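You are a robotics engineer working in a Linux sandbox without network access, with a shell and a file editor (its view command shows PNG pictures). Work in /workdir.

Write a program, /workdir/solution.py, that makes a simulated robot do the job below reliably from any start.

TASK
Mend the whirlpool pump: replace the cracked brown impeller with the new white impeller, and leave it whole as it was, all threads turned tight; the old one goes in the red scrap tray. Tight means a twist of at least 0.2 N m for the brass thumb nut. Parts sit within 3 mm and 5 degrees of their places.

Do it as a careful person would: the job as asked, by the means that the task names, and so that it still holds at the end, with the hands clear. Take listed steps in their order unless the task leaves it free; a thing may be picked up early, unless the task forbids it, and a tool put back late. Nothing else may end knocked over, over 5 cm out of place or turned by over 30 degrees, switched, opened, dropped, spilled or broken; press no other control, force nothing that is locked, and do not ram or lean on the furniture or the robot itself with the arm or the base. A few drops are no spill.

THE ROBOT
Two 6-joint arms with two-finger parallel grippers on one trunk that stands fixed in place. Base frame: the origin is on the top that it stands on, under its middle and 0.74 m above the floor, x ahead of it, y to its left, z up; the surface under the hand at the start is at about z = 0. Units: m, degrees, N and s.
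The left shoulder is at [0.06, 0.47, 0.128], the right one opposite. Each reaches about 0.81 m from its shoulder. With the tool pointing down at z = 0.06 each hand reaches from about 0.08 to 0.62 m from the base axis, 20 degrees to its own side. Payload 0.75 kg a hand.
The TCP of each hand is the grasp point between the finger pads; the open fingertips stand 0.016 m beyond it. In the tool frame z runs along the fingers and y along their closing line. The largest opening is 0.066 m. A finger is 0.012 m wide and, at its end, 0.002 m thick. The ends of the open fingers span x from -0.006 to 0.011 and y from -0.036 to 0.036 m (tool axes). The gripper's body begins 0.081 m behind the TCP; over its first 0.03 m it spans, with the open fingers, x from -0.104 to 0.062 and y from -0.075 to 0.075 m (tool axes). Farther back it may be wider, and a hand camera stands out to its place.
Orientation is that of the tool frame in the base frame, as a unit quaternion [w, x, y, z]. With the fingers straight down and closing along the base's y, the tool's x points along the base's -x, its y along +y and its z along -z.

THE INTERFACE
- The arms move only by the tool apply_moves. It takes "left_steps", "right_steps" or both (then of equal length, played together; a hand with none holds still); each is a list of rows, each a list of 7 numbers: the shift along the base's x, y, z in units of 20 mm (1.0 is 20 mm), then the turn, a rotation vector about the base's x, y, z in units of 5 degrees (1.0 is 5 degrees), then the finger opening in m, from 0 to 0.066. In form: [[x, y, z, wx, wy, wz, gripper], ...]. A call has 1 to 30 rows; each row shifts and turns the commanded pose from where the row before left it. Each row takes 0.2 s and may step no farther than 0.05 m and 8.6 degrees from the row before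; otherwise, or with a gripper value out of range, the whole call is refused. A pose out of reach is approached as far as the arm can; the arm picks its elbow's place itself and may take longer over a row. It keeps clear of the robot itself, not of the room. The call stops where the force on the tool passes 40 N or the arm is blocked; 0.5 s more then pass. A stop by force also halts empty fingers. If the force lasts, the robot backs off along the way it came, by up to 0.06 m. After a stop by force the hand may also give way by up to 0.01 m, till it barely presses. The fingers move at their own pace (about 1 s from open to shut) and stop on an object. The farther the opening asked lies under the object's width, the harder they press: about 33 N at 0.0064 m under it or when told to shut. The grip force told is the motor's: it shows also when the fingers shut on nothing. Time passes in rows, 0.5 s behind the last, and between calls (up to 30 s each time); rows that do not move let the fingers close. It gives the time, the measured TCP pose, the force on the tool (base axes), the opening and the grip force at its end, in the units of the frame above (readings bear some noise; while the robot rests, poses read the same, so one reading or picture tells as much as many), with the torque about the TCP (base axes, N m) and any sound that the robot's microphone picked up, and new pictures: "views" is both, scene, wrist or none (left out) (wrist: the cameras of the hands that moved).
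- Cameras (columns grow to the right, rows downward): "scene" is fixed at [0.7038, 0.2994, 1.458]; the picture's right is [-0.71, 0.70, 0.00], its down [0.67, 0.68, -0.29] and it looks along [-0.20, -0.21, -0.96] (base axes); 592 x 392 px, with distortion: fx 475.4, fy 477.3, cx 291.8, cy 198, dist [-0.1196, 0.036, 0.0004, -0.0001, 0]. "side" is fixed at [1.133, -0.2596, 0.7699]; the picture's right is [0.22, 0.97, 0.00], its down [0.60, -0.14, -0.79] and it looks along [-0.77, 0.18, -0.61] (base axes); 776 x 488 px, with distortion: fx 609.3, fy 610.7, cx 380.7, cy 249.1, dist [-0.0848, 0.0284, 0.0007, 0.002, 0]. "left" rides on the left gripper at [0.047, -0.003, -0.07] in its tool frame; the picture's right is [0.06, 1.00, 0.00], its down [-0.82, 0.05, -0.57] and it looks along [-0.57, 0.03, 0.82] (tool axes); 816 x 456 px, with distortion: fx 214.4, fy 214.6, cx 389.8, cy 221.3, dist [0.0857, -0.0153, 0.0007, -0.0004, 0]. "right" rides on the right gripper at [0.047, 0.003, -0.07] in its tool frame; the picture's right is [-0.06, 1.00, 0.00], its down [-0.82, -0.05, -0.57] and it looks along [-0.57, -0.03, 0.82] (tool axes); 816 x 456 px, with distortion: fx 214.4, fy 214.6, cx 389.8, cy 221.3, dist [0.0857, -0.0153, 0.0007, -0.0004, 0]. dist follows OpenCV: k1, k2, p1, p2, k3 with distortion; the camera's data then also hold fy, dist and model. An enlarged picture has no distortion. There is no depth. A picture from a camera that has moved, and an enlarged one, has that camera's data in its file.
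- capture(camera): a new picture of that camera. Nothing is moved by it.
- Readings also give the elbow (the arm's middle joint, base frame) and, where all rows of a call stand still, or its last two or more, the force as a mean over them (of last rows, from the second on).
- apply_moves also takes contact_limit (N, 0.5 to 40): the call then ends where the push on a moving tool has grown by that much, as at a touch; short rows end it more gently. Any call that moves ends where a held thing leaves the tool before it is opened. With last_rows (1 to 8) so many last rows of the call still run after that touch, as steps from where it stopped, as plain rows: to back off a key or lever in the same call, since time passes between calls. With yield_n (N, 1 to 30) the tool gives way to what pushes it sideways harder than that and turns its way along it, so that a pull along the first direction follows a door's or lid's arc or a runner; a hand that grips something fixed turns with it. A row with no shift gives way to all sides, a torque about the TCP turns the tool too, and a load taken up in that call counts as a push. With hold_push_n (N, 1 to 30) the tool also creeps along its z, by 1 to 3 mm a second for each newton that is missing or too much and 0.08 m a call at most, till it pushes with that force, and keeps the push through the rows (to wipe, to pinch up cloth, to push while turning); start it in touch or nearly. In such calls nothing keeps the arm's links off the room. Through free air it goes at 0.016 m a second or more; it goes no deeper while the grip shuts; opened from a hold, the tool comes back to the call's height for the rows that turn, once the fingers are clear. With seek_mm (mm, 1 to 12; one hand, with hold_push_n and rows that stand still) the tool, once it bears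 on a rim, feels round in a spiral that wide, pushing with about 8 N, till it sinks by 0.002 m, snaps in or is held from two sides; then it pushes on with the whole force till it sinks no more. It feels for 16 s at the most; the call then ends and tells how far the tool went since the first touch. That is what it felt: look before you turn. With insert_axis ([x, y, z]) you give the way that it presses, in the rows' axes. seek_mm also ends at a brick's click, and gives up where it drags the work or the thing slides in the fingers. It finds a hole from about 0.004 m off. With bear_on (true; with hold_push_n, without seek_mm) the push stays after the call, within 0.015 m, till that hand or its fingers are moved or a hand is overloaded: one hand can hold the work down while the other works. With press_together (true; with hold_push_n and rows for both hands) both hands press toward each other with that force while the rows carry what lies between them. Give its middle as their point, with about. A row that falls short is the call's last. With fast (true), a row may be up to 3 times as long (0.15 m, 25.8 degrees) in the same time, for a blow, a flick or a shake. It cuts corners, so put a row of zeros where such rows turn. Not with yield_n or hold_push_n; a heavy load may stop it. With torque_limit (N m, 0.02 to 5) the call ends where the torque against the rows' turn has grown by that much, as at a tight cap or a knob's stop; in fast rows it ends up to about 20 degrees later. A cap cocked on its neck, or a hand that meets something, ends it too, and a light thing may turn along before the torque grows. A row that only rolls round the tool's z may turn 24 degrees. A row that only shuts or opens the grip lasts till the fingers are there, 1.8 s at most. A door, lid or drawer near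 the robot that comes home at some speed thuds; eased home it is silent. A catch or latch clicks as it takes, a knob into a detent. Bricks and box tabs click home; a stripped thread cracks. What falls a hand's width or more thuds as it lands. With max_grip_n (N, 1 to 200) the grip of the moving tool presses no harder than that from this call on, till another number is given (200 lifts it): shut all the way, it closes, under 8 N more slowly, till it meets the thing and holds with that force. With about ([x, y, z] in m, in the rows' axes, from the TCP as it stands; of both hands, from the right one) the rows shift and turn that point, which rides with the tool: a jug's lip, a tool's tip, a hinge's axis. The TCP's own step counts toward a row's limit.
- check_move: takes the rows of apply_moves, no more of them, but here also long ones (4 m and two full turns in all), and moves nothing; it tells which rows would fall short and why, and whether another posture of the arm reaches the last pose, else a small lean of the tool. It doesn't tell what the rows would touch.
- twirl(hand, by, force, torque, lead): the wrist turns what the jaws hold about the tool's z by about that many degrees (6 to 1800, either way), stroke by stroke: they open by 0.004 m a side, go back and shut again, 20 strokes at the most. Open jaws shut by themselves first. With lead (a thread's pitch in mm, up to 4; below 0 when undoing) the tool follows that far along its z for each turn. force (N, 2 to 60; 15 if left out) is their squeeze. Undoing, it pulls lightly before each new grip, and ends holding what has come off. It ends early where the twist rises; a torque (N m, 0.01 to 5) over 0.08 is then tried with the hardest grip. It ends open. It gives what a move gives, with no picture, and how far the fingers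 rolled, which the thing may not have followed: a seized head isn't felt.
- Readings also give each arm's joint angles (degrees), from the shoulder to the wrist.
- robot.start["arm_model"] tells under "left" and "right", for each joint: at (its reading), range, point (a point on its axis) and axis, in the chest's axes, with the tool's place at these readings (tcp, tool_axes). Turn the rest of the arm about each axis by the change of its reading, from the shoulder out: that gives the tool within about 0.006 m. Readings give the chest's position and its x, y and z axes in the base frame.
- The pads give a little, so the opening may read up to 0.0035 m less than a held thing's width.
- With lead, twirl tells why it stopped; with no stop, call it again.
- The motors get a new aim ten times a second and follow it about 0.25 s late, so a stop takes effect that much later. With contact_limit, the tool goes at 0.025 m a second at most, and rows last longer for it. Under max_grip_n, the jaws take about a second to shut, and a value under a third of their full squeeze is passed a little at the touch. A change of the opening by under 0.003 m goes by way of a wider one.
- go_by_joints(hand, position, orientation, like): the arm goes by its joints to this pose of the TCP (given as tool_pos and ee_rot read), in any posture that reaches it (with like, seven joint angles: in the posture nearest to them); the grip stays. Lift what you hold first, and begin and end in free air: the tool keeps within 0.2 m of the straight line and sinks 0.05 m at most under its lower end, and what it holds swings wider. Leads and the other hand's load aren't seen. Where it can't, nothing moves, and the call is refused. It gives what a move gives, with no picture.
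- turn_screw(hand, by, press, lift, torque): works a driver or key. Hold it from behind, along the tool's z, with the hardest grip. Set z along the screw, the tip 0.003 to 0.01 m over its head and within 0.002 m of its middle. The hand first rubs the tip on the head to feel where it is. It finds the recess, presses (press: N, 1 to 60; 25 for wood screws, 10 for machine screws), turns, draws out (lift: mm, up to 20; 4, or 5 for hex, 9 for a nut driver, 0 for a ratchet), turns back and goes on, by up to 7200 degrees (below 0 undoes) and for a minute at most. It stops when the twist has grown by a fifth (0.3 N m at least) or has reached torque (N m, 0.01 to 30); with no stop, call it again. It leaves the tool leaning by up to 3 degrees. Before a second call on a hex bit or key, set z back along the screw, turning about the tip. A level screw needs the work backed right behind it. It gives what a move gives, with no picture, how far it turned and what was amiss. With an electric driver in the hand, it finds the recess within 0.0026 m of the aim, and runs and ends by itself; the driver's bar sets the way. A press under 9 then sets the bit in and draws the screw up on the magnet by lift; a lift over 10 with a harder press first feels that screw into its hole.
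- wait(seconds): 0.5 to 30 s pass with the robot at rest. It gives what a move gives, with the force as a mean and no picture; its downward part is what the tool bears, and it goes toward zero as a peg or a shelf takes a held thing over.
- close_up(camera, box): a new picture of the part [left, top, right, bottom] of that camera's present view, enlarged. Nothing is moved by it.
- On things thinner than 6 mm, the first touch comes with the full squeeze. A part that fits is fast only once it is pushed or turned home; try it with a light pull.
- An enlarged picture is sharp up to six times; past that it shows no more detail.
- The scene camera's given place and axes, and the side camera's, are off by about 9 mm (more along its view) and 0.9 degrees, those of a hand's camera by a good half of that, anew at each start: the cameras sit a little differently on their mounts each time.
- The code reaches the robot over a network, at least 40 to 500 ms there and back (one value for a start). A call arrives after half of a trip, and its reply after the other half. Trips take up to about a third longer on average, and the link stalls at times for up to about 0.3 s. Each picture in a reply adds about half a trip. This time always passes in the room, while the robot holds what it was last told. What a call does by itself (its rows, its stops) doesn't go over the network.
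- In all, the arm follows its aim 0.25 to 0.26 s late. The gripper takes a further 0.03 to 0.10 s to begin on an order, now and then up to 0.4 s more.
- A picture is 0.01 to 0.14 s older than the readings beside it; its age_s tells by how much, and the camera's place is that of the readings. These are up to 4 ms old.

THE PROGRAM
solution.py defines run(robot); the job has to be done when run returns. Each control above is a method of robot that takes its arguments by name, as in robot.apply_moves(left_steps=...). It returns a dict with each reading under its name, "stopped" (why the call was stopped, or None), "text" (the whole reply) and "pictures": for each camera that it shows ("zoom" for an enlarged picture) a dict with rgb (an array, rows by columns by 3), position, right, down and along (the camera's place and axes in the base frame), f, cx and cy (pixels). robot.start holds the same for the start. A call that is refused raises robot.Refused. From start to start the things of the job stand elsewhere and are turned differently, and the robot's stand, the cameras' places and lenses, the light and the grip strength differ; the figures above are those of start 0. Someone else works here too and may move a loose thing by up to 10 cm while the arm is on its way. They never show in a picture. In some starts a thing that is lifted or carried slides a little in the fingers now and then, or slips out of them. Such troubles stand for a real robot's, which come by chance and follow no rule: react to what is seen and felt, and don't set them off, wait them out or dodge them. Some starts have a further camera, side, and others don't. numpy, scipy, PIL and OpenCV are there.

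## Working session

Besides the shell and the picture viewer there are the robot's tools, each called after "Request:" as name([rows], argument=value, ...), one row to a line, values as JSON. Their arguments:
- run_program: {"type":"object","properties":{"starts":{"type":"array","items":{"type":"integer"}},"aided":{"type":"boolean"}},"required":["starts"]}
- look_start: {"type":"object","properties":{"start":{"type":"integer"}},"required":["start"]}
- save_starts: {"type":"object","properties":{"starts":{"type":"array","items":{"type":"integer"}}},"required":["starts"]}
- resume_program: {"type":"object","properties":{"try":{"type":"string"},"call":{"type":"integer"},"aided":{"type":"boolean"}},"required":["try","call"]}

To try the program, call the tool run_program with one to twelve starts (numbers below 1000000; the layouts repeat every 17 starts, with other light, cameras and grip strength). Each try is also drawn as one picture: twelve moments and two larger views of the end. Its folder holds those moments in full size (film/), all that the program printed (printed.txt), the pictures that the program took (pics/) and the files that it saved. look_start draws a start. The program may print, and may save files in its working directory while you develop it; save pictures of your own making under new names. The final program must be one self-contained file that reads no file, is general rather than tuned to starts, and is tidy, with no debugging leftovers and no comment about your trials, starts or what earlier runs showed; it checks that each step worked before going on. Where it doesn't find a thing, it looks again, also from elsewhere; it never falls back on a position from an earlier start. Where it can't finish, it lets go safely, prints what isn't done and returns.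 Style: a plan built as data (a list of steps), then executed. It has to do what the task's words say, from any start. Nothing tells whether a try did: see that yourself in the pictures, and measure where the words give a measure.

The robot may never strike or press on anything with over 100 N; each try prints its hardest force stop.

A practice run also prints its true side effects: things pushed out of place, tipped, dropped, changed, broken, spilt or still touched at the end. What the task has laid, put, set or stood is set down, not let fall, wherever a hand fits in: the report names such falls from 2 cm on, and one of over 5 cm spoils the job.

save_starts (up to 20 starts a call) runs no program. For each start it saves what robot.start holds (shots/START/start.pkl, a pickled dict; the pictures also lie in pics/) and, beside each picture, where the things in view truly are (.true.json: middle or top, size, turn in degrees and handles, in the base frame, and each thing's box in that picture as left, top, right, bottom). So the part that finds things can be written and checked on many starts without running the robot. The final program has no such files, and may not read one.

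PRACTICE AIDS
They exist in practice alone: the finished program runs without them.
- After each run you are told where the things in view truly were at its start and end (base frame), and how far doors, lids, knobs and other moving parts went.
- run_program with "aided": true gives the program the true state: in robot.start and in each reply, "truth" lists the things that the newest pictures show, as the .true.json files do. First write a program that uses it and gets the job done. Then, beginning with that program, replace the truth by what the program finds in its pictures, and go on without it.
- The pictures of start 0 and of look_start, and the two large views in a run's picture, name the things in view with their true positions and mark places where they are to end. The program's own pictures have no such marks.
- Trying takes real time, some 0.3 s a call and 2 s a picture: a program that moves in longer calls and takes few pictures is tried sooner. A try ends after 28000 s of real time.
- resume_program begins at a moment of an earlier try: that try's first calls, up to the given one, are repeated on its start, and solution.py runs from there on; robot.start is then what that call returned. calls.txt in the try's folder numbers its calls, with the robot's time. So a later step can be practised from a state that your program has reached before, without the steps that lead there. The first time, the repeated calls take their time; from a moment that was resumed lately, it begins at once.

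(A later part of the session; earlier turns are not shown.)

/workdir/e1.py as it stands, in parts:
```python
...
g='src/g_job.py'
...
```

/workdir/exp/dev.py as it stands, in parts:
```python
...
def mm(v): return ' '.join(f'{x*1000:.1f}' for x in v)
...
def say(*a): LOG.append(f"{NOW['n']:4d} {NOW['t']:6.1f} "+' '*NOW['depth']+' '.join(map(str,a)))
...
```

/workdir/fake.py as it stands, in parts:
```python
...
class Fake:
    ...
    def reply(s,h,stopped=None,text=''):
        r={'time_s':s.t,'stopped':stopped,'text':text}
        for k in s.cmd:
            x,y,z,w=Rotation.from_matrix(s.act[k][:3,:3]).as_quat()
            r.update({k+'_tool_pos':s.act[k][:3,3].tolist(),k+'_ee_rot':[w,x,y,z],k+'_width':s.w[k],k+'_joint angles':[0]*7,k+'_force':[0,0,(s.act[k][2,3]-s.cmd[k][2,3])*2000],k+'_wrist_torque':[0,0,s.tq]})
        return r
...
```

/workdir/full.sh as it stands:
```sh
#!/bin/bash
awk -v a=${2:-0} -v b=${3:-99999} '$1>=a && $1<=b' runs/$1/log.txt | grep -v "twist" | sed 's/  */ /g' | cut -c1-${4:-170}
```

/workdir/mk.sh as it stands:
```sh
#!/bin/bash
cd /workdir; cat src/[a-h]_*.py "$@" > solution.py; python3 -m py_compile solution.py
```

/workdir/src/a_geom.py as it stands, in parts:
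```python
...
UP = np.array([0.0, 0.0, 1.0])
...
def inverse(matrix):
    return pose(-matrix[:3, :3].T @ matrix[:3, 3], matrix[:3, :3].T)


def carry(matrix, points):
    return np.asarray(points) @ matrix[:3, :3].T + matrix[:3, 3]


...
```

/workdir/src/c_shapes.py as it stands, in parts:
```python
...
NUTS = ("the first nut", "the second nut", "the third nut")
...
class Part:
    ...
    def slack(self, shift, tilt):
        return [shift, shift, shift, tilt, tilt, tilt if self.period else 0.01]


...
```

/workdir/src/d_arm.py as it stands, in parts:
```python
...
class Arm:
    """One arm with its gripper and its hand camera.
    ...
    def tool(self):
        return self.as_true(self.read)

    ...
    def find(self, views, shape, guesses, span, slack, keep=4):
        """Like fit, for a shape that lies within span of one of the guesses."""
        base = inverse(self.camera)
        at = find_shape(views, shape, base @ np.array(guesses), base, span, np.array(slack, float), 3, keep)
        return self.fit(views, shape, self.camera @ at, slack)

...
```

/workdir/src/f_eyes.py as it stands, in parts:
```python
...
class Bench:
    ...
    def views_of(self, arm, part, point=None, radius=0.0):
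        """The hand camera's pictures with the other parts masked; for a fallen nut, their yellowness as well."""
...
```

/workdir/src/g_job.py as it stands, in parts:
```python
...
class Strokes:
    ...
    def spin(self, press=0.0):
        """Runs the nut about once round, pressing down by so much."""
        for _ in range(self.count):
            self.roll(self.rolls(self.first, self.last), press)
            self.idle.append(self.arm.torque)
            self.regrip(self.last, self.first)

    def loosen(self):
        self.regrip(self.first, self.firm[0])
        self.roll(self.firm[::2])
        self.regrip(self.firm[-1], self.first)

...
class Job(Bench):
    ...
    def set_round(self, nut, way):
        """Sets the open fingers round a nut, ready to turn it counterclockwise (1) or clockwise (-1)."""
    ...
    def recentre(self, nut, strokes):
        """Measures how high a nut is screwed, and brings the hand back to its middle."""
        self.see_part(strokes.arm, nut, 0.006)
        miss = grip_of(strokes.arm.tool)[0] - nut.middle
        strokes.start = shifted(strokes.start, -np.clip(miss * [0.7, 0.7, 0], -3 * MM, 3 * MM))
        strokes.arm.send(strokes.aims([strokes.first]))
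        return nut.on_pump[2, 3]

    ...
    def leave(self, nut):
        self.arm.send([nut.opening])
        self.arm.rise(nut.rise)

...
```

```bash
cd /workdir; ./full.sh 032_start178 254 290 150 | grep -v "twist" | cut -d' ' -f2,4- ; echo; ./full.sh 032_start179 300 322 150 | grep -v "twist" | cut -d' ' -f2,4-
```

```text
254 #43 nut 0.83 [148.6 -242.3 2.1] y59.6 ax(-0.5,0.2)
254 UNSCREW third nut
254 SET_ROUND third nut 1
254 = stance (right [-0.7 -1.0 6.9] y55.6 ax(5.6,8.2) DOWN -90 160)
255 >r 24 p[363.2 -21.6 226.5] y-34 l0 lag[-4.4 -0.2 -2.1] [-0.7 -0.1 0.4] w46.5 g0 F[-0.2, 1.1, 2.2] T-0.02 
256 TRUTH impe 301 -52 155 y-177 t0
256 #44 pump10 0.80 [305.3 -58.9 135.2] y-173.2 ax(-0.5,0.3)
256 #45 nut 0.88 [374.9 -23.8 141.2] y26.8 ax(-0.4,0.5)
256 = see_pump [-73.4 -26.5 5.5] y-160.0 ax(-0.1,-0.2)
257 >r 7 p[371.4 -19.5 201.9] y-34 l1 lag[-4.0 1.9 -0.7] [-0.3 -0.3 0.1] w46.5 g0 F[-7.3, -10.0, -2.9] T-0.05 
258 >r 7 p[373.4 -25.1 205.9] y-35 l-0 lag[-4.0 1.0 -2.8] [-0.2 -0.2 -0.1] w46.5 g0 F[-1.5, -1.9, 0.1] T0.06 
259 TRUTH nut 115 -124 19 y82 t0
260 #46 nut 0.83 [374.1 -23.0 141.8] y26.8 ax(-0.4,0.1)
261 >r 2 p[373.7 -25.3 184.1] y-34 l-0 lag[-3.7 0.8 -8.3] [-1.1 0.4 0.1] w46.5 g0 F[8.5, 13.5, 5.2] T0.02 
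262 >r 1 p[374.2 -25.7 175.5] y-34 l-0 lag[-3.2 0.4 -11.5] [-1.3 0.6 0.1] w46.5 g0 F[10.2, 16.0, 4.1] T0.02 
263 TRUTH nut 372 -22 160 y-177 t0
264 #47 nut 0.89 [373.6 -23.3 141.9] y26.8 ax(-0.2,0.3)
264 LOOSEN
265 >r 5 p[374.6 -25.9 179.8] y20 l7 lag[-2.8 0.2 -12.2] [-1. 0.8 0.1] w37.9 g0 F[9.4, 14.5, 3.9] T0.01 
266 >r 3 p[373.3 -26.0 183.7] y38 l8 lag[-4.1 0.1 -10.4] [-0.8 1.1 0.1] w37.9 g0 F[-4.9, -6.5, -4.8] T0.02 
267 >r 8 p[372.5 -25.3 184.4] y73 l9 lag[-4.9 0.8 -9.7] [-0.4 1.6 -0.2] w24.8 g33 F[-7.2, -9.9, -2.5] T-0.07 
268 >r 5 p[375.9 -26.8 182.6] y10 l6 lag[-1.5 -0.7 -9.0] [-0.8 0.6 0.5] w38.2 g0 F[3.1, 4.1, 0.8] T-0.02 
269 >r 4 p[376.9 -27.7 178.0] y-34 l0 lag[-0.5 -1.6 -10.4] [-1.4 0.3 0.5] w38.2 g0 F[-2.9, -5.0, -5.6] T0.02 
270 >r 13 p[374.9 -32.9 178.9] y-145 l-6 lag[-2.5 -6.8 -9.5] [-3.3 1.9 -1.1] w25.5 g33 F[-1.3, -3.2, 2.6] T-0.08 
271 >r 5 p[373.9 -25.9 180.9] y-212 l1 lag[-3.5 0.2 -7.5] [-1.6 1.6 0.7] w37.9 g0 F[-6.2, -8.2, -5.2] T0.02 
272 >r 5 p[375.3 -25.8 180.3] y80 l8 lag[-2.1 0.3 -12.9] [-1.2 1.6 0.7] w38.2 g1 F[9.9, 13.0, 4.0] T0.03 
273 >r 5 p[377.2 -26.5 178.4] y12 l6 lag[-0.2 -0.4 -16.2] [-1.2 1.1 0.3] w38.1 g0 F[11.6, 18.0, 4.6] T0.05 
274 >r 4 p[377.0 -26.8 179.9] y-34 l0 lag[-0.4 -0.7 -14.2] [-1.8 0.3 0.4] w38.1 g0 F[-2.4, -3.0, -5.4] T-0.01 
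275 >r 13 p[386.4 -32.2 184.8] y-146 l-8 lag[9.0 -6.1 -9.3] [-1.8 0.7 -1.9] w24.3 g33 F[-1.3, -7.7, -9.9] T-0.07 
276 >r 5 p[377.0 -27.7 177.9] y-212 l0 lag[-0.4 -1.6 -12.4] [-2.1 1.8 0.5] w38.4 g0 F[11.3, 17.1, 4.8] T-0.01 
277 >r 5 p[380.1 -26.8 187.0] y79 l8 lag[2.7 -0.7 -11.9] [-1. 1.3 0.4] w38.6 g1 F[15.4, 18.2, 6.5] T0.01 
278 >r 5 p[383.0 -30.4 182.3] y11 l6 lag[5.6 -4.3 -13.8] [-1. 0.8 -0.1] w38.6 g1 F[8.5, 8.2, 0.4] T-0.01 
279 >r 4 p[376.2 -26.7 180.6] y-34 l0 lag[-1.2 -0.6 -13.4] [-1.5 0.4 0.2] w38.2 g0 F[2.2, 1.6, -2.8] T0.00 
280 TRUTH moto 310 -59 81 y179 t0 | cove 310 -59 167 y179 t0 | nut 384 -34 161 y-135 t0 | impe 310 -59 155 y179 t0
281 #48 nut 0.88 [385.9 -34.5 143.0] y26.8 ax(-0.3,0.5)
282 >r 1 p[376.6 -27.2 181.0] y-34 l0 lag[-3.8 1.9 -14.2] [-1.6 0.5 0. ] w38.2 g0 F[3.2, 5.3, -1.4] T-0.02 
282 = recentre 0.007934
283 >r 13 p[367.8 -22.6 180.8] y12 l5 lag[0.0 0.0 0.0] [0. 0. 0.] w0.0 g24 F[2.7, 3.7, 0.6] T-0.01 stopped in row 6 (right hand): the held thin
283 !!TROUBLE the right arm was stopped in row 6 (right hand): the held thing left the tool; the commanded pose is now the measured one
283 RECOVER
284 >r 1 p[365.9 -22.8 180.6] y12 l5 lag[-1.9 -0.2 -0.2] [-0.4 0.1 0.1] w45.3 g0 F[-6.2, -7.7, -4.6] T-0.01 
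285 >r 5 p[364.0 -26.1 227.4] y12 l5 lag[-1.7 -0.3 1.6] [-0.2 -0. -0. ] w45.3 g0 F[-9.6, -13.5, -8.0] T-0.03 
285 UNSCREW third nut
285 SET_ROUND third nut 1
285 = stance (right [-0.5 -0.7 6.9] y53.2 ax(4.5,6.0) DOWN -160 160)
286 >r 24 p[381.2 -43.7 229.8] y-107 l-5 lag[0.7 -2.2 1.8] [-1.9 0.6 -0.4] w45.3 g0 F[-11.0, -16.6, -9.5] T-0.04 
287 TRUTH moto 313 -61 81 y-179 t0 | cove 312 -62 167 y-179 t0 | nut 386 -33 161 y-163 t0 | impe 313 -61 155 y-179 t0 | tray 516 -247 7 y135 t0
287 #49 pump10 0.71 [315.8 -66.4 135.5] y-175.0 ax(-0.2,-0.6)
287 #50 nut 0.90 [386.4 -33.8 142.8] y25.0 ax(0.0,-0.8)
287 = see_pump [-73.2 -26.3 6.7] y-160.0 ax(-0.2,0.2)
288 >r 7 p[388.1 -37.0 217.1] y-107 l-6 lag[-1.5 -0.5 5.5] [-1.4 0.1 -0.1] w45.3 g0 F[-8.0, -10.7, -3.8] T-0.02 
289 >r 7 p[384.7 -34.0 208.0] y-107 l-7 lag[-2.4 0.5 3.8] [-1.4 0.3 -0.4] w45.3 g0 F[2.8, 3.7, 5.3] T-0.01 
290 TRUTH impe 486 -253 20 y-139 t0 | leaf 428 -456 133 y142 t0

300 >r 5 p[314.4 -46.4 182.6] y-206 l1 lag[0.0 -0.5 -6.8] [-1.9 1.6 1. ] w38.1 g0 F[8.9, 15.2, 5.3] T-0.04 
301 >r 5 p[314.1 -46.2 182.4] y87 l-1 lag[-0.3 -0.3 -9.7] [-1.3 1.8 0.5] w38.1 g0 F[10.9, 19.6, 5.2] T-0.04 
302 >r 5 p[316.2 -47.3 183.9] y21 l-1 lag[1.8 -1.4 -9.3] [-0.9 0.8 0.7] w38.1 g0 F[8.1, 13.8, 1.9] T0.01 
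303 >r 5 p[314.9 -47.9 181.6] y-45 l0 lag[0.5 -2.0 -9.0] [-1.8 0.1 0.8] w38.1 g0 F[2.0, 3.5, -1.7] T-0.04 
304 >r 14 p[322.4 -52.0 183.3] y-142 l2 lag[8.0 -6.1 -7.3] [-2.7 0.6 -1.4] w24.7 g34 F[-2.7, -7.2, -3.4] T-0.02 
305 >r 5 p[315.0 -47.2 183.9] y-206 l1 lag[0.6 -1.3 -5.5] [-2. 1.5 0.7] w37.9 g0 F[1.4, 1.1, -1.9] T-0.02 
306 >r 5 p[314.1 -46.3 180.1] y87 l-1 lag[-0.3 -0.4 -10.8] [-1.3 1.8 0.9] w38.1 g0 F[11.2, 19.7, 3.9] T-0.06 
307 >r 5 p[319.3 -49.1 183.3] y20 l-1 lag[4.9 -3.2 -10.7] [-1. 0.5 -0.1] w38.4 g0 F[10.8, 14.7, 3.4] T0.01 
308 >r 5 p[313.7 -47.3 182.6] y-45 l0 lag[-0.7 -1.4 -8.8] [-1.7 0.2 0.8] w38.0 g0 F[2.3, 5.5, -1.4] T-0.01 
309 TRUTH moto 239 -75 81 y173 t0 | cove 239 -74 167 y173 t0 | nut 315 -57 164 y-80 t0 | impe 239 -75 155 y173 t0 | tray 524 -210 7 y129 t0
310 #49 nut 0.92 [318.9 -55.3 143.8] y18.7 ax(-0.1,0.8)
311 >r 1 p[316.6 -49.1 183.5] y-45 l0 lag[-0.8 -0.2 -9.1] [-1.6 0.2 0.5] w38.0 g0 F[9.2, 14.9, 1.9] T-0.01 
311 = recentre 0.01104
312 >r 14 p[330.0 -56.7 187.1] y-143 l2 lag[12.6 -7.8 -5.5] [-2.3 0.3 -1.8] w23.6 g33 F[6.5, 0.5, -5.5] T-0.06 
313 >r 5 p[318.1 -50.1 186.0] y-207 l1 lag[0.7 -1.2 -4.9] [-1.7 1.5 0.5] w37.5 g0 F[8.7, 12.7, 3.9] T0.01 
314 >r 5 p[321.7 -49.4 183.6] y88 l-0 lag[4.3 -0.5 -8.9] [-0.9 1.4 0.9] w38.3 g2 F[14.3, 20.9, 5.2] T0.08 
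315 >r 5 p[326.7 -55.4 184.6] y20 l-1 lag[9.3 -6.5 -9.9] [-1.2 0.5 -0.1] w38.0 g1 F[7.4, 6.6, -1.8] T0.05 
316 >r 5 p[316.6 -50.4 185.2] y-45 l0 lag[-0.8 -1.5 -6.9] [-1.7 -0. 0.7] w37.8 g0 F[-2.5, -5.4, -6.2] T-0.02 
317 >r 14 p[315.7 -51.4 193.2] y-141 l2 lag[-1.7 -2.5 1.1] [-1.9 0.7 -0. ] w0.0 g26 F[-9.1, -14.0, -7.4] T0.01 
317 !!TROUBLE the fingers have no nut between them
317 RECOVER
318 >r 1 p[296.4 -37.9 193.5] y-138 l2 lag[-21.0 11.0 1.4] [-1. 1.2 3.4] w43.9 g0 F[-10.1, -6.1, -4.6] T0.08 
319 >r 5 p[317.3 -51.2 238.0] y-141 l2 lag[-0.1 -2.3 0.9] [-1.9 0.7 0.1] w44.5 g0 F[-9.6, -17.0, -9.7] T0.05 
319 UNSCREW third nut
319 SET_ROUND third nut 1
319 = stance (right [0.0 0.0 7.0] y0.0 ax(0.0,0.0) DOWN -105 160)
321 >r 40 p[320.0 -55.7 219.7] y-46 l1 lag[1.1 -0.8 -9.1] [-2.1 0.3 0.5] w45.8 g0 F[13.0, 19.9, 8.1] T0.03 
322 TRUTH moto 247 -80 81 y172 t0 | cove 247 -79 167 y172 t0 | impe 517 -246 20 y-14 t0 | nut 323 -64 164 y-36 t0 | nut -66 -156 19 y44 t0 | im
322 #50 pump10 0.75 [251.0 -80.2 133.8] y173.3 ax(0.1,-0.1)
322 #51 nut 0.83 [327.4 -62.8 142.9] y13.3 ax(0.1,0.1)
322 = see_pump [-73.8 -26.1 9.2] y-160.0 ax(-0.0,-0.2)
```

```bash
cd /workdir; cat > exp/x8.py <<'E'

# ---- experiment: the third nut in pieces, with the nut's place in the tool's frame after each
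_send2=Arm.send;ST={'on':False}
def peek(a):
    j,nut=ST['job'],ST['nut']
    views=j.views_of(a,nut,nut.middle,0.04)
    at,share=a.find(views,nut.shape,[nut.at],0.012,nut.slack(6,3),4)
    m=carry(at,UP*nut.pinch);t=carry(inverse(a.tool),m)
    say(f"PEEK {share:.2f} tool[{mm(t)}] world[{mm(m)}] J{np.round(a.reply[a.side+'_joint angles'],1).tolist()}")
def send2(a,moves):
    if not ST['on'] or len(moves)<7: 
        _send2(a,moves)
        if ST['on']: peek(a)
        return
    for k in range(-1,len(moves),3):
        _send2(a,moves[max(k,0):k+3]);peek(a)
Arm.send=send2
def probe(job,name):
    nut=job.parts[name];say('UNSCREW',name[4:]);ST.update(job=job,nut=nut)
    s=job.set_round(nut,1);s.loosen();ST['on']=True
    try:
        for _ in range(2): s.spin();job.recentre(nut,s)
    except Trouble: pass
    ST['on']=False;job.leave(nut)
PLAN=PLAN[:1]+[(n,probe,n) for n in NUTS[2:]]
E
./mk.sh exp/dev.py exp/x8.py
```

```text
(no output)
```

Request:
run_program(starts=[179,178], aided=true)

```text
start 179: the program ran to its end; ended at 199 s after 147 calls; force stops 0; side effects: none; picture: runs/033_start179/film.png
truly, at the start (base frame, m): pump motor middle [0.234, -0.069, 0.081], turned 177.0 degrees; pump cover middle [0.234, -0.068, 0.167], turned 177.0 degrees; new white impeller middle [0.517, -0.246, 0.02], turned -14.0 degrees; brass thumb nut middle [0.23, -0.147, 0.16], turned 177.0 degrees; brass thumb nut middle [0.308, -0.046, 0.16], turned 177.0 degrees; brass thumb nut middle [0.162, -0.039, 0.16], turned 177.0 degrees; cracked brown impeller middle [0.234, -0.069, 0.155], turned 177.0 degrees; scrap top [0.099, 0.185, 0.004], turned 168.0 degrees; pump leaflet middle [0.414, -0.407, 0.133], turned 129.0 degrees; green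 spares tray middle [0.524, -0.21, 0.007], turned 129.0 degrees
truly, at the end (base frame, m): pump motor middle [0.234, -0.07, 0.081], turned 177.0 degrees; pump cover middle [0.234, -0.069, 0.167], turned 177.0 degrees; new white impeller middle [0.517, -0.246, 0.02], turned -14.0 degrees; brass thumb nut middle [0.23, -0.147, 0.16], turned 177.0 degrees; brass thumb nut middle [0.309, -0.047, 0.163], turned -178.0 degrees; brass thumb nut middle [0.163, -0.039, 0.16], turned 177.0 degrees; cracked brown impeller middle [0.234, -0.07, 0.155], turned 177.0 degrees; scrap top [0.099, 0.185, 0.004], turned 168.0 degrees; green spares tray middle [0.524, -0.21, 0.007], turned 129.0 degrees; red scrap tray middle [0.099, 0.185, 0.015], turned 168.0 degrees; pump leaflet middle [0.414, -0.407, 0.133], turned 129.0 degrees
find the pump and the things round it
the third nut
The pump is mended.
sim 198.7 real 400 cpu 48

start 178: the program ran to its end; ended at 160 s after 165 calls; force stops 0; side effects: none; picture: runs/033_start178/film.png
truly, at the start (base frame, m): pump motor middle [0.301, -0.052, 0.081], turned -178.0 degrees; pump cover middle [0.301, -0.052, 0.167], turned -178.0 degrees; new white impeller middle [0.486, -0.253, 0.02], turned -139.0 degrees; brass thumb nut middle [0.304, -0.13, 0.16], turned -178.0 degrees; brass thumb nut middle [0.373, -0.022, 0.16], turned -178.0 degrees; brass thumb nut middle [0.227, -0.028, 0.16], turned -178.0 degrees; cracked brown impeller middle [0.301, -0.052, 0.155], turned -178.0 degrees; scrap top [0.104, 0.15, 0.004], turned 154.0 degrees; red scrap tray middle [0.104, 0.15, 0.015], turned 154.0 degrees; pump leaflet middle [0.428, -0.456, 0.133], turned 142.0 degrees; green spares tray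 middle [0.516, -0.247, 0.007], turned 135.0 degrees
truly, at the end (base frame, m): pump motor middle [0.304, -0.055, 0.081], turned -179.0 degrees; pump cover middle [0.304, -0.054, 0.167], turned -179.0 degrees; new white impeller middle [0.486, -0.253, 0.02], turned -139.0 degrees; brass thumb nut middle [0.305, -0.133, 0.16], turned -179.0 degrees; brass thumb nut middle [0.377, -0.027, 0.162], turned -23.0 degrees; brass thumb nut middle [0.231, -0.029, 0.16], turned -179.0 degrees; cracked brown impeller middle [0.304, -0.055, 0.155], turned -179.0 degrees; scrap top [0.104, 0.15, 0.004], turned 154.0 degrees; green spares tray middle [0.516, -0.247, 0.007], turned 135.0 degrees; red scrap tray middle [0.104, 0.15, 0.015], turned 154.0 degrees
find the pump and the things round it
the third nut
The pump is mended.
sim 159.7 real 353 cpu 52
```

```bash
cd /workdir; cat > t42.py <<'E'
import re,sys
last=''
for l in open(f'runs/{sys.argv[1]}/log.txt'):
    m=re.search(r'>\w (\d+) p\[(.*?)\] y(\S+) l(\S+) lag\[(.*?)\] \[(.*?)\] w(\S+) g(\S+) F\[(.*?)\]',l)
    if m: last=f"y{m.group(3)} lag[{m.group(5)}] w{m.group(7)} Fz{m.group(9).split(',')[2]}"
    m=re.search(r'PEEK (\S+) tool\[(.*?)\] world\[(.*?)\] J(.*)',l)
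    if m: print(l.split()[0],last,'| tool',m.group(2),'| w',m.group(3), m.group(4).replace(' 0.0,','').replace(',','') if len(sys.argv)>2 else '')
    m=re.search(r'TRUTH.*moto ([^|]*)',l)
    if m: print('   pump',m.group(1))
    if 'stance' in l or 'recentre' in l: print(l.strip()[:90])
E
python3 t42.py 033_start179 j | head -42; python3 t42.py 033_start178 | head -52
```

```text
   pump 234 -69 81 y177 t0 
8   28.1  = stance (right [0.0 0.0 7.0] y0.0 ax(0.0,0.0) DOWN -105 160)
30 y-44 lag[-0.9 -2.0 -6.8] w25.7 Fz 0.4 | tool 1.3 -0.2 8.0 | w 312.2 -44.5 169.6 [60.3 29.3 57.6 -2.9 94.1 104.5]
33 y21 lag[-0.5 -0.3 -7.2] w25.4 Fz 1.1 | tool 1.5 -0.1 7.9 | w 312.4 -44.1 169.3 [60.1 29.2 57.8 -2.1 93.5 38.8]
36 y88 lag[-1.9 0.1 -6.9] w24.9 Fz -1.8 | tool 0.8 -0.1 7.9 | w 312.2 -43.9 169.5 [59.9 29.2 57.6 -1.3 93.8 -27.8]
39 y-206 lag[-2.6 -0.4 -6.3] w24.9 Fz -4.5 | tool 0.9 -0.1 7.8 | w 312.2 -44.0 170.3 [59.9 30.2 55.9 -1.2 95.8 -94.1]
   pump 234 -69 81 y177 t0 
42 y-140 lag[-2.7 -1.3 -5.5] w25.2 Fz 0.2 | tool 0.9 -0.1 8.2 | w 312.0 -44.1 170.6 [60.3 30.4 55.4 -2.3 96.5 -159.9]
45 y-205 lag[-1.0 -0.9 -3.8] w38.0 Fz -1.7 | tool -0.4 -0.1 11.3 | w 312.5 -44.0 170.8 [59.8 30.4 54.8 -1.4 96.7 -95.1]
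48 y88 lag[0.2 0.2 -10.5] w38.0 Fz 2.1 | tool 1.3 1.8 6.3 | w 312.4 -44.2 170.4 [59.7 30.4 55.9 -1.1 95.3 -28.6]
51 y22 lag[1.3 -0.7 -10.4] w38.0 Fz 2.6 | tool 2.3 0.3 9.1 | w 313.1 -44.5 171.0 [59.7 29.7 56.3 -1.7 94.8 37.8]
54 y-45 lag[-0.3 -1.8 -9.2] w38.0 Fz -1.8 | tool 1.9 -0.8 7.4 | w 312.0 -44.4 170.4 [60.3 29.6 57.0 -2.8 94.6 104.6]
57 y-45 lag[-1.0 -1.7 -7.3] w25.9 Fz -3.1 | tool 1.2 -0.2 9.1 | w 312.2 -44.3 170.6 [60.4 29.6 56.7 -2.9 95.0 104.8]
60 y21 lag[-0.6 -0.8 -7.9] w26.0 Fz -0.4 | tool 1.3 -0.1 9.0 | w 312.4 -44.6 170.2 [60.1 29.3 57.2 -2.3 94.1 38.9]
63 y87 lag[-1.3 -0.4 -7.5] w26.3 Fz -8.0 | tool 1.2 -0.1 8.8 | w 312.8 -44.8 170.7 [59.9 29.3 57.2 -1.3 94.2 -27.6]
66 y-206 lag[-2.4 -0.9 -7.4] w26.3 Fz -7.5 | tool 1.3 -0.1 8.8 | w 312.7 -44.7 170.8 [59.9 30.5 55.1 -1.2 96.7 -94.0]
69 y-140 lag[-2.3 -2.4 -6.7] w26.0 Fz -6.5 | tool 1.3 -0.1 9.1 | w 312.6 -45.0 171.2 [60.2 30.7 54.7 -2.3 97.4 -159.7]
72 y-206 lag[-1.0 -0.3 -5.2] w38.2 Fz -1.0 | tool 0.3 1.4 9.8 | w 312.5 -45.1 171.0 [59.9 30.7 54.6 -1.5 96.8 -94.7]
75 y88 lag[-0.5 0.6 -10.6] w38.2 Fz 4.8 | tool 2.3 0.3 7.6 | w 313.2 -44.9 171.4 [59.7 30.5 55.3 -1.1 95.9 -28.8]
78 y22 lag[0.4 -0.3 -11.4] w38.2 Fz -2.1 | tool 1.7 -0.8 9.9 | w 313.2 -44.9 170.6 [59.8 29.7 56.3 -1.7 94.9 37.9]
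81 y-44 lag[-0.5 -1.1 -9.1] w38.2 Fz -3.9 | tool 0.4 -1.3 8.4 | w 312.6 -45.1 171.0 [60.3 29.5 56.8 -2.8 94.7 104.4]
86 y-45 lag[0.0 -0.4 -8.4] w38.2 Fz 0.8 | tool -0.5 -1.1 9.4 | w 313.0 -45.4 171.4 [60.4 29.5 56.7 -2.9 94.7 104.7]
86  132.9 = recentre 0.007625
89 y-45 lag[-0.7 -1.3 -8.6] w26.1 Fz 0.0 | tool -0.5 -0.2 9.8 | w 313.0 -45.6 170.8 [60.5 29.4 56.7 -2.9 95.0 104.8]
92 y21 lag[-0.7 -1.8 -8.7] w26.1 Fz 2.3 | tool -0.5 -0.1 9.8 | w 313.2 -45.5 170.7 [60.2 29.1 57.3 -2.2 94.5 38.9]
   pump 234 -69 81 y177 t0 
95 y87 lag[-0.6 -1.7 -8.2] w26.2 Fz -8.8 | tool -0.5 -0.1 9.7 | w 312.7 -44.9 171.3 [59.8 29.1 57.2 -1.5 94.6 -27.7]
98 y-206 lag[-0.2 -1.4 -7.9] w26.1 Fz -4.1 | tool -0.4 -0.2 9.5 | w 312.6 -45.0 171.8 [59.7 30.4 55.0 -1.4 96.7 -94.0]
   pump 234 -70 81 y177 t0 
101 y-140 lag[-0.2 -0.8 -7.1] w25.9 Fz 0.0 | tool -0.4 -0.1 10.1 | w 312.6 -45.0 172.0 [60.2 30.6 54.5 -2.5 97.1 -159.9]
104 y-205 lag[-0.6 -0.0 -5.3] w37.9 Fz -0.1 | tool 0.6 0.8 9.4 | w 312.7 -44.8 171.7 [60.0 30.6 54.7 -1.6 96.8 -94.8]
107 y89 lag[-0.5 1.6 -10.4] w37.9 Fz 5.8 | tool 2.5 -0.4 8.4 | w 313.0 -44.7 171.6 [59.9 30.5 55.0 -1.1 96.2 -28.9]
110 y22 lag[1.4 -0.5 -10.4] w37.9 Fz 5.3 | tool 2.0 -0.5 10.9 | w 313.0 -45.4 171.5 [59.8 29.6 56.1 -1.9 95.1 37.9]
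113 y-44 lag[-0.5 -1.3 -9.3] w37.9 Fz -6.7 | tool -0.1 0.2 7.9 | w 313.1 -45.1 171.5 [60.4 29.4 57.0 -2.8 94.7 104.4]
116 y-44 lag[-0.4 -1.7 -8.4] w25.0 Fz -3.1 | tool 0.0 -0.1 8.4 | w 312.9 -45.6 171.9 [60.4 29.4 56.9 -2.9 94.9 104.5]
119 y21 lag[-0.2 -1.5 -8.4] w25.0 Fz 7.0 | tool -0.1 -0.1 8.7 | w 313.3 -45.3 171.6 [60.2 29.3 57.1 -2.4 94.6 39.0]
122 y87 lag[-0.3 -1.4 -8.2] w25.0 Fz -8.2 | tool -0.1 -0.1 8.5 | w 313.0 -45.1 172.0 [59.8 29.4 56.8 -1.5 94.9 -27.7]
125 y-206 lag[-0.5 -1.1 -7.8] w25.0 Fz -8.7 | tool 0.1 -0.1 8.4 | w 312.8 -44.9 172.5 [59.8 30.4 55.0 -1.3 96.7 -94.2]
128 y-140 lag[-0.6 -1.3 -7.2] w25.2 Fz -0.5 | tool 0.2 -0.1 8.9 | w 312.7 -45.1 172.6 [60.2 30.6 54.5 -2.4 97.3 -159.8]
   pump 234 -70 81 y177 t0

131 y-205 lag[-0.6 0.1 -5.0] w37.5 Fz 4.4 | tool 0.7 1.0 8.5 | w 312.7 -45.0 172.7 [59.9 30.6 54.7 -1.5 96.8 -94.9]
   pump 301 -52 81 y-178 t0 
10   32.1  = stance (right [-0.8 -1.3 6.8] y56.1 ax(6.9,10.4) DOWN -70 70)
30 y-13 lag[0.5 -1.5 -13.0] w27.0 Fz 4.4 | tool 3.8 0.1 6.6 | w 374.6 -23.1 171.8 
   pump 303 -54 81 y-179 t0 
33 y45 lag[1.9 -2.1 -12.1] w26.3 Fz -6.9 | tool 3.4 0.1 6.4 | w 377.1 -27.1 172.4 
   pump 303 -55 81 y-180 t0 
36 y-255 lag[-1.0 -2.1 -10.3] w26.9 Fz -8.6 | tool 3.5 -0.1 8.4 | w 377.7 -27.7 172.5 
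39 y-235 lag[-2.2 -2.6 -10.7] w27.1 Fz -10.1 | tool 3.4 -0.1 8.3 | w 377.6 -27.7 172.4 
42 y66 lag[-0.3 -0.4 -13.0] w38.2 Fz 5.9 | tool 4.8 -2.5 8.4 | w 377.9 -28.1 172.8 
45 y7 lag[0.6 -1.0 -15.2] w38.2 Fz -1.3 | tool 0.6 -4.7 7.5 | w 378.3 -28.2 172.2 
48 y-13 lag[0.8 -1.4 -14.9] w38.2 Fz 0.6 | tool -0.5 -4.5 8.0 | w 378.1 -28.2 172.2 
   pump 304 -55 81 y-179 t0 
51 y-14 lag[0.0 -4.4 -16.8] w26.7 Fz 1.9 | tool -0.7 -0.0 6.9 | w 378.4 -27.3 172.1 
54 y45 lag[0.2 -4.6 -16.3] w26.4 Fz -11.3 | tool -0.3 0.0 6.9 | w 378.1 -27.1 172.7 
57 y-255 lag[-0.6 -4.1 -13.8] w26.5 Fz -15.5 | tool 0.6 -0.1 8.7 | w 377.4 -27.0 173.3 
60 y-235 lag[-0.5 -4.1 -13.8] w27.1 Fz -15.4 | tool 0.9 -0.1 9.0 | w 377.8 -27.1 172.9 
63 y66 lag[-0.8 -0.8 -15.4] w37.8 Fz -2.9 | tool 3.1 -2.8 7.4 | w 378.2 -27.2 173.2 
66 y7 lag[0.4 -1.6 -15.9] w37.8 Fz 4.2 | tool 0.2 -3.7 9.1 | w 378.6 -27.5 172.8 
69 y-13 lag[0.7 -1.1 -15.8] w37.8 Fz 0.8 | tool -1.1 -3.4 7.5 | w 378.9 -27.1 173.1 
72 y-14 lag[-0.4 -4.5 -16.4] w26.3 Fz 2.0 | tool -1.2 0.1 7.9 | w 378.6 -27.3 172.7 
   pump 304 -55 81 y-179 t0 
75 y46 lag[-0.3 -5.2 -16.9] w25.2 Fz -2.5 | tool -1.2 0.1 7.2 | w 378.1 -26.9 173.0 
78 y-255 lag[-0.1 -4.9 -14.6] w25.5 Fz -10.5 | tool -0.4 -0.1 8.8 | w 377.6 -26.9 173.6 
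81 y-235 lag[0.3 -4.8 -14.7] w25.9 Fz -15.4 | tool -0.2 -0.1 8.9 | w 377.9 -27.0 173.3 
84 y66 lag[-0.5 -1.2 -15.4] w37.9 Fz 5.2 | tool 2.8 -2.4 7.6 | w 378.2 -27.2 174.1 
87 y7 lag[0.8 -0.8 -15.5] w37.9 Fz 5.3 | tool 0.5 -4.3 9.1 | w 378.7 -27.3 173.4 
90 y-14 lag[0.3 -1.2 -14.9] w37.9 Fz 3.9 | tool -0.9 -3.5 7.5 | w 378.2 -27.3 173.8 
95 y-14 lag[-0.9 0.2 -15.0] w37.9 Fz 4.7 | tool -1.6 -2.4 9.7 | w 378.6 -27.1 173.3 
95  112.2 = recentre 0.008046
98 y-14 lag[-0.9 -2.0 -15.6] w26.4 Fz 0.8 | tool -1.3 -0.2 10.0 | w 378.7 -27.1 172.8 
101 y46 lag[-0.8 -3.1 -14.8] w25.5 Fz -5.6 | tool -0.9 -0.0 10.1 | w 378.1 -27.0 173.5 
104 y-256 lag[-0.8 -3.1 -12.7] w25.6 Fz -13.8 | tool -0.5 0.0 11.5 | w 377.4 -27.0 174.1 
107 y-236 lag[-0.3 -3.3 -12.5] w26.1 Fz -14.6 | tool -0.5 0.1 12.0 | w 377.7 -27.2 173.9 
   pump 304 -55 81 y-179 t0 
110 y67 lag[-0.3 -0.7 -13.9] w38.2 Fz 0.4 | tool 2.1 -1.2 10.1 | w 378.2 -27.6 174.0 
113 y7 lag[0.8 -1.4 -15.5] w38.2 Fz 5.8 | tool 0.4 -1.7 9.7 | w 379.0 -27.7 173.4 
116 y-13 lag[0.8 -1.8 -15.5] w38.2 Fz 4.9 | tool 0.4 -1.3 8.8 | w 378.4 -27.7 173.5 
119 y-14 lag[0.2 -2.7 -15.4] w26.4 Fz -3.9 | tool -0.1 -0.2 9.2 | w 378.6 -27.6 173.4 
122 y46 lag[0.1 -2.6 -14.7] w25.2 Fz -7.0 | tool -0.1 -0.0 9.5 | w 378.5 -27.2 173.9 
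125 y-256 lag[-0.7 -2.6 -12.3] w25.7 Fz -14.6 | tool 0.3 -0.0 11.2 | w 377.7 -27.2 174.5 
128 y-235 lag[-0.4 -2.7 -12.3] w26.5 Fz -3.9 | tool 0.4 0.0 11.5 | w 378.1 -27.4 174.2 
131 y66 lag[0.7 -1.1 -15.3] w38.3 Fz 5.9 | tool 1.7 -0.5 8.1 | w 378.6 -27.6 174.5 
134 y7 lag[1.1 -1.3 -15.5] w38.3 Fz 1.0 | tool 1.0 -2.0 10.6 | w 378.8 -27.7 173.7 
   pump 304 -55 81 y-179 t0

137 y-13 lag[0.4 -1.0 -14.8] w38.3 Fz 4.3 | tool -0.7 -2.2 9.2 | w 378.9 -27.9 173.9 
140 y-13 lag[0.6 -3.0 -15.5] w26.1 Fz 5.0 | tool 0.2 -0.1 8.9 | w 378.7 -27.8 173.8 
143 y46 lag[0.4 -2.7 -15.4] w25.2 Fz -5.4 | tool 0.1 -0.0 8.7 | w 378.6 -27.5 174.2 
146 y-256 lag[-0.5 -2.6 -12.8] w25.7 Fz -14.7 | tool 0.3 -0.1 10.5 | w 377.9 -27.3 175.0 
149 y-235 lag[-0.5 -2.7 -12.8] w26.0 Fz -13.3 | tool 0.3 0.0 10.4 | w 377.9 -27.5 175.0 
152 y66 lag[0.6 -1.5 -15.7] w38.4 Fz 5.2 | tool 1.6 -0.6 7.5 | w 378.5 -28.1 174.5 
155 y7 lag[-0.1 -1.4 -15.2] w38.4 Fz -3.8 | tool -0.2 -1.9 10.4 | w 378.8 -27.6 174.3 
```

```bash
cd /workdir; ./full.sh 032_start172 346 475 150 | grep -v "twist" | cut -d' ' -f2,4- | awk '$1<353 || ($1>=393 && $1<=428) || $1>=457' | sed 's/ F\[.*, \(.*\)\] T/ Fz\1 T/'
```

```text
346 >r 7 p[358.4 -46.4 213.8] y-74 l-0 lag[-1.2 2.1 3.9] [-1.2 -0.6 -0.2] w45.3 g0 Fz4.1 T0.01 
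347 >r 7 p[359.9 -48.1 216.0] y-75 l0 lag[-0.6 1.2 5.7] [-1.3 -0.8 -0.5] w45.3 g0 Fz5.0 T-0.00 
349 #57 nut 0.86 [365.7 -38.7 147.3] y-13.8 ax(-0.2,0.2)
350 >r 7 p[358.7 -46.7 211.1] y-75 l0 lag[-1.5 1.5 2.5] [-1.5 -0.5 -0.2] w45.3 g0 Fz-5.9 T-0.03 
351 >r 7 p[360.1 -47.7 216.5] y-75 l-0 lag[-0.5 1.4 4.6] [-1.4 -0.7 -0.3] w45.3 g0 Fz4.5 T0.03 
393 >r 7 p[359.8 -46.4 210.9] y-75 l0 lag[0.2 1.9 3.4] [-1.5 -0.8 -0.5] w45.3 g0 Fz5.5 T0.01 
395 #68 nut 0.85 [365.8 -38.4 147.2] y-13.8 ax(-0.2,-0.4)
396 >r 2 p[361.0 -45.1 181.4] y-75 l1 lag[1.4 3.2 -10.1] [-2.6 -0. -0.4] w45.3 g0 Fz7.3 T0.01 
397 >r 1 p[361.0 -45.2 181.8] y-75 l1 lag[1.4 3.1 -9.7] [-2.6 -0. -0.4] w45.3 g0 Fz7.0 T0.02 
399 #69 nut 0.82 [365.6 -39.0 146.5] y-13.8 ax(0.3,0.2)
400 >r 5 p[351.9 -58.4 227.1] y-75 l1 lag[3.0 4.9 -12.4] [-2.9 0.2 -0.4] w45.3 g0 Fz-5.2 T-0.01 
400 !!TROUBLE the fingers do not get round the third nut
400 RECOVER
401 >r 1 p[351.6 -58.7 229.0] y-75 l1 lag[2.7 4.6 -10.5] [-2.7 0.1 -0.4] w60.3 g0 Fz0.1 T0.05 
402 >r 5 p[334.7 -82.8 277.3] y-75 l1 lag[3.6 5.5 -7.2] [-2.6 -0. -0.5] w60.3 g0 Fz2.7 T0.08 
402 UNSCREW third nut
402 SET_ROUND third nut 1
402 = stance (right [-0.2 -0.2 7.0] y54.7 ax(1.4,2.0) DOWN -125 160)
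403 >r 7 p[356.9 -52.7 237.1] y-71 l0 lag[0.9 0.1 5.6] [-1.4 -0.8 -0.6] w45.9 g0 Fz5.7 T0.02 
404 #70 pump10 0.75 [289.3 -20.1 135.0] y146.3 ax(0.2,-0.1)
404 #71 nut 0.93 [365.2 -38.5 147.0] y-13.7 ax(-0.0,-0.1)
404 = see_pump [-73.2 -26.8 12.3] y-160.0 ax(0.2,0.1)
405 >r 7 p[363.9 -39.0 215.2] y-70 l-2 lag[-0.9 2.3 4.6] [-1.2 -0.9 -0.3] w45.9 g0 Fz5.6 T-0.01 
406 >r 7 p[364.2 -40.1 213.6] y-70 l-2 lag[-1.1 1.8 3.7] [-1.3 -0.7 -0.3] w45.9 g0 Fz0.9 T0.03 
408 #72 nut 0.87 [365.4 -38.2 146.3] y-13.7 ax(-0.3,-0.2)
409 >r 7 p[365.5 -39.6 211.4] y-71 l-1 lag[0.2 1.8 2.0] [-1.6 -0.6 -0.4] w45.9 g0 Fz-9.5 T-0.00 
410 >r 7 p[364.7 -38.9 212.8] y-70 l-1 lag[-0.1 2.2 2.2] [-1.7 -0.6 -0.4] w45.9 g0 Fz-9.8 T-0.02 
412 #73 nut 0.88 [365.5 -38.2 146.5] y-13.7 ax(-0.1,-0.0)
413 >r 2 p[366.2 -37.1 183.4] y-70 l-1 lag[1.4 4.0 -9.6] [-2.6 0. -0.4] w45.9 g0 Fz7.6 T-0.00 
414 >r 1 p[366.2 -37.1 183.8] y-70 l-1 lag[1.4 4.0 -9.2] [-2.6 0. -0.4] w45.9 g0 Fz6.5 T0.01 
416 #74 nut 0.86 [365.1 -38.7 145.9] y-13.7 ax(0.0,0.0)
417 >r 15 p[366.8 -40.4 191.2] y-146 l-0 lag[2.0 0.7 0.6] [-2.4 1. -1. ] w25.4 g33 Fz5.1 T-0.02 
418 >r 5 p[366.1 -39.1 192.3] y-210 l2 lag[1.3 2.0 -0.3] [-1.6 2.2 0.2] w38.0 g0 Fz5.1 T-0.05 
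419 >r 5 p[366.3 -38.4 183.1] y84 l3 lag[1.5 2.7 -9.7] [-0.6 2.2 0. ] w38.0 g0 Fz6.4 T-0.03 
420 >r 5 p[368.4 -39.6 186.6] y17 l1 lag[3.6 1.5 -10.2] [-0.4 0.6 -0.4] w38.0 g0 Fz7.1 T0.04 
421 >r 5 p[366.9 -40.2 183.9] y-48 l-1 lag[2.1 0.9 -7.9] [-1.6 -0.3 -0.3] w38.0 g0 Fz-5.0 T0.03 
422 >r 3 p[366.4 -41.6 192.7] y-70 l-1 lag[1.6 -0.5 1.3] [-1.7 -0.6 -0.4] w38.0 g0 Fz-0.5 T0.05 
423 >r 2 p[367.2 -40.3 185.1] y-70 l-1 lag[2.4 0.8 -0.8] [-1.7 -0.6 -0.4] w38.0 g0 Fz5.6 T-0.01 
424 >r 15 p[358.5 -39.6 185.2] y38 l1 lag[0.0 0.0 0.0] [0. 0. 0.] w0.0 g25 Fz3.4 T0.00 stopped in row 9 (right hand): the held thing
424 !!TROUBLE the right arm was stopped in row 9 (right hand): the held thing left the tool; the commanded pose is now the measured one
424 RECOVER
425 >r 1 p[358.2 -39.2 183.9] y38 l1 lag[-0.3 0.4 -1.3] [-0.1 -0. 0. ] w45.1 g0 Fz2.4 T0.05 
426 >r 5 p[352.1 -48.6 217.4] y38 l0 lag[1.2 1.7 -12.8] [-1.1 0.6 0.1] w45.2 g0 Fz-5.8 T0.02 
426 UNSCREW third nut
426 SET_ROUND third nut 1
426 = stance (right [-0.2 -0.2 7.0] y54.7 ax(1.4,2.0) DOWN -125 160)
427 >r 21 p[354.8 -51.6 234.9] y-70 l0 lag[-0.8 0.6 4.0] [-1.8 -0.2 0. ] w45.2 g0 Fz5.9 T0.04 
428 TRUTH moto 296 -18 81 y155 t0 | cove 297 -17 167 y156 t0 | nut 374 -24 166 y-174 t0 | impe 296 -18 155 y155 t0
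428 #75 pump10 0.71 [300.7 -19.8 135.4] y152.0 ax(0.2,0.0)
428 #76 nut 0.93 [377.9 -30.6 146.7] y-8.0 ax(0.3,-0.3)
428 = see_pump [-73.2 -26.8 11.5] y-160.0 ax(-0.2,0.2)
457 >r 2 p[377.4 -29.6 181.0] y-66 l-3 lag[-1.7 2.8 -10.9] [-2.6 0.6 -0.1] w46.2 g0 Fz-1.0 T-0.01 
458 >r 1 p[377.3 -29.9 181.3] y-66 l-3 lag[-1.8 2.5 -10.6] [-2.6 0.6 -0.1] w46.2 g0 Fz-2.0 T-0.04 
460 #85 nut 0.84 [376.9 -29.0 145.5] y-7.5 ax(0.4,0.0)
461 >r 15 p[378.8 -32.0 191.5] y-146 l-5 lag[-0.3 0.4 1.1] [-2. 1.7 -0.1] w25.2 g33 Fz0.4 T0.02 
462 >r 5 p[378.7 -30.3 185.4] y-210 l1 lag[-0.4 2.1 -6.6] [-1.5 2.3 0.7] w38.1 g0 Fz1.0 T0.00 heard: thud
463 >r 5 p[379.5 -30.0 185.7] y85 l7 lag[0.4 2.4 -10.1] [-0.6 1.7 0.8] w38.1 g0 Fz7.7 T-0.00 
464 >r 5 p[379.6 -30.3 184.8] y21 l6 lag[0.5 2.1 -10.7] [-0.8 0.3 0.6] w38.1 g0 Fz6.6 T0.01 
465 >r 5 p[379.2 -32.7 190.5] y-44 l-1 lag[0.1 -0.3 -1.6] [-1.7 -0.4 0.2] w38.1 g0 Fz-1.4 T0.01 
466 >r 3 p[379.2 -32.6 186.7] y-66 l-3 lag[0.1 -0.2 0.0] [-2. -0.3 0.2] w38.1 g0 Fz-4.8 T0.00 
467 >r 15 p[378.8 -33.3 188.5] y-146 l-5 lag[-0.3 -0.9 1.8] [-2. 1.5 -0.4] w0.1 g24 Fz-7.5 T0.06 
467 !!TROUBLE the fingers have no nut between them
467 RECOVER
468 >r 1 p[378.7 -33.4 188.8] y-146 l-5 lag[-0.4 -1.0 2.1] [-2.1 1.6 0.1] w45.5 g0 Fz-4.6 T0.01 
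469 >r 5 p[375.9 -36.5 229.1] y-146 l-5 lag[1.0 1.8 -2.6] [-2.2 1.6 -0. ] w45.5 g0 Fz-4.5 T0.01 
469 UNSCREW third nut
469 SET_ROUND third nut 1
469 = stance (right [-0.5 -0.7 6.9] y54.3 ax(4.4,6.1) DOWN -115 160)
471 >r 42 p[369.2 -39.5 232.3] y-61 l-1 lag[-1.0 -0.7 1.9] [-2.1 0.1 0.2] w45.5 g0 Fz-8.1 T0.01 
472 TRUTH nut 505 -5 11 y-38 t77
472 #86 pump10 0.60 [298.8 -18.4 135.8] y153.0 ax(0.7,-0.2)
472 #87 nut 0.28 [373.9 -25.6 148.4] y-7.0 ax(0.8,-0.3)
472 !!TROUBLE the third nut is not in its place on the pump
472 RECOVER
473 >r 1 p[371.1 -37.3 227.5] y-60 l-1 lag[0.9 1.5 -2.9] [-1.8 -0.1 0.2] w60.6 g0 Fz7.7 T0.03 
474 >r 5 p[356.6 -58.2 264.1] y-61 l-0 lag[3.4 4.6 -11.3] [-2.8 0.7 -0. ] w60.6 g0 Fz-4.1 T-0.01 
474 GIVE_UP
474 WITHDRAW
475 >r 17 p[299.8 -468.5 337.5] y0 l15 lag[1.7 1.6 5.7] [ 0.5 -0.2 0.2] w60.6 g0 Fz7.7 T-0.02 
```

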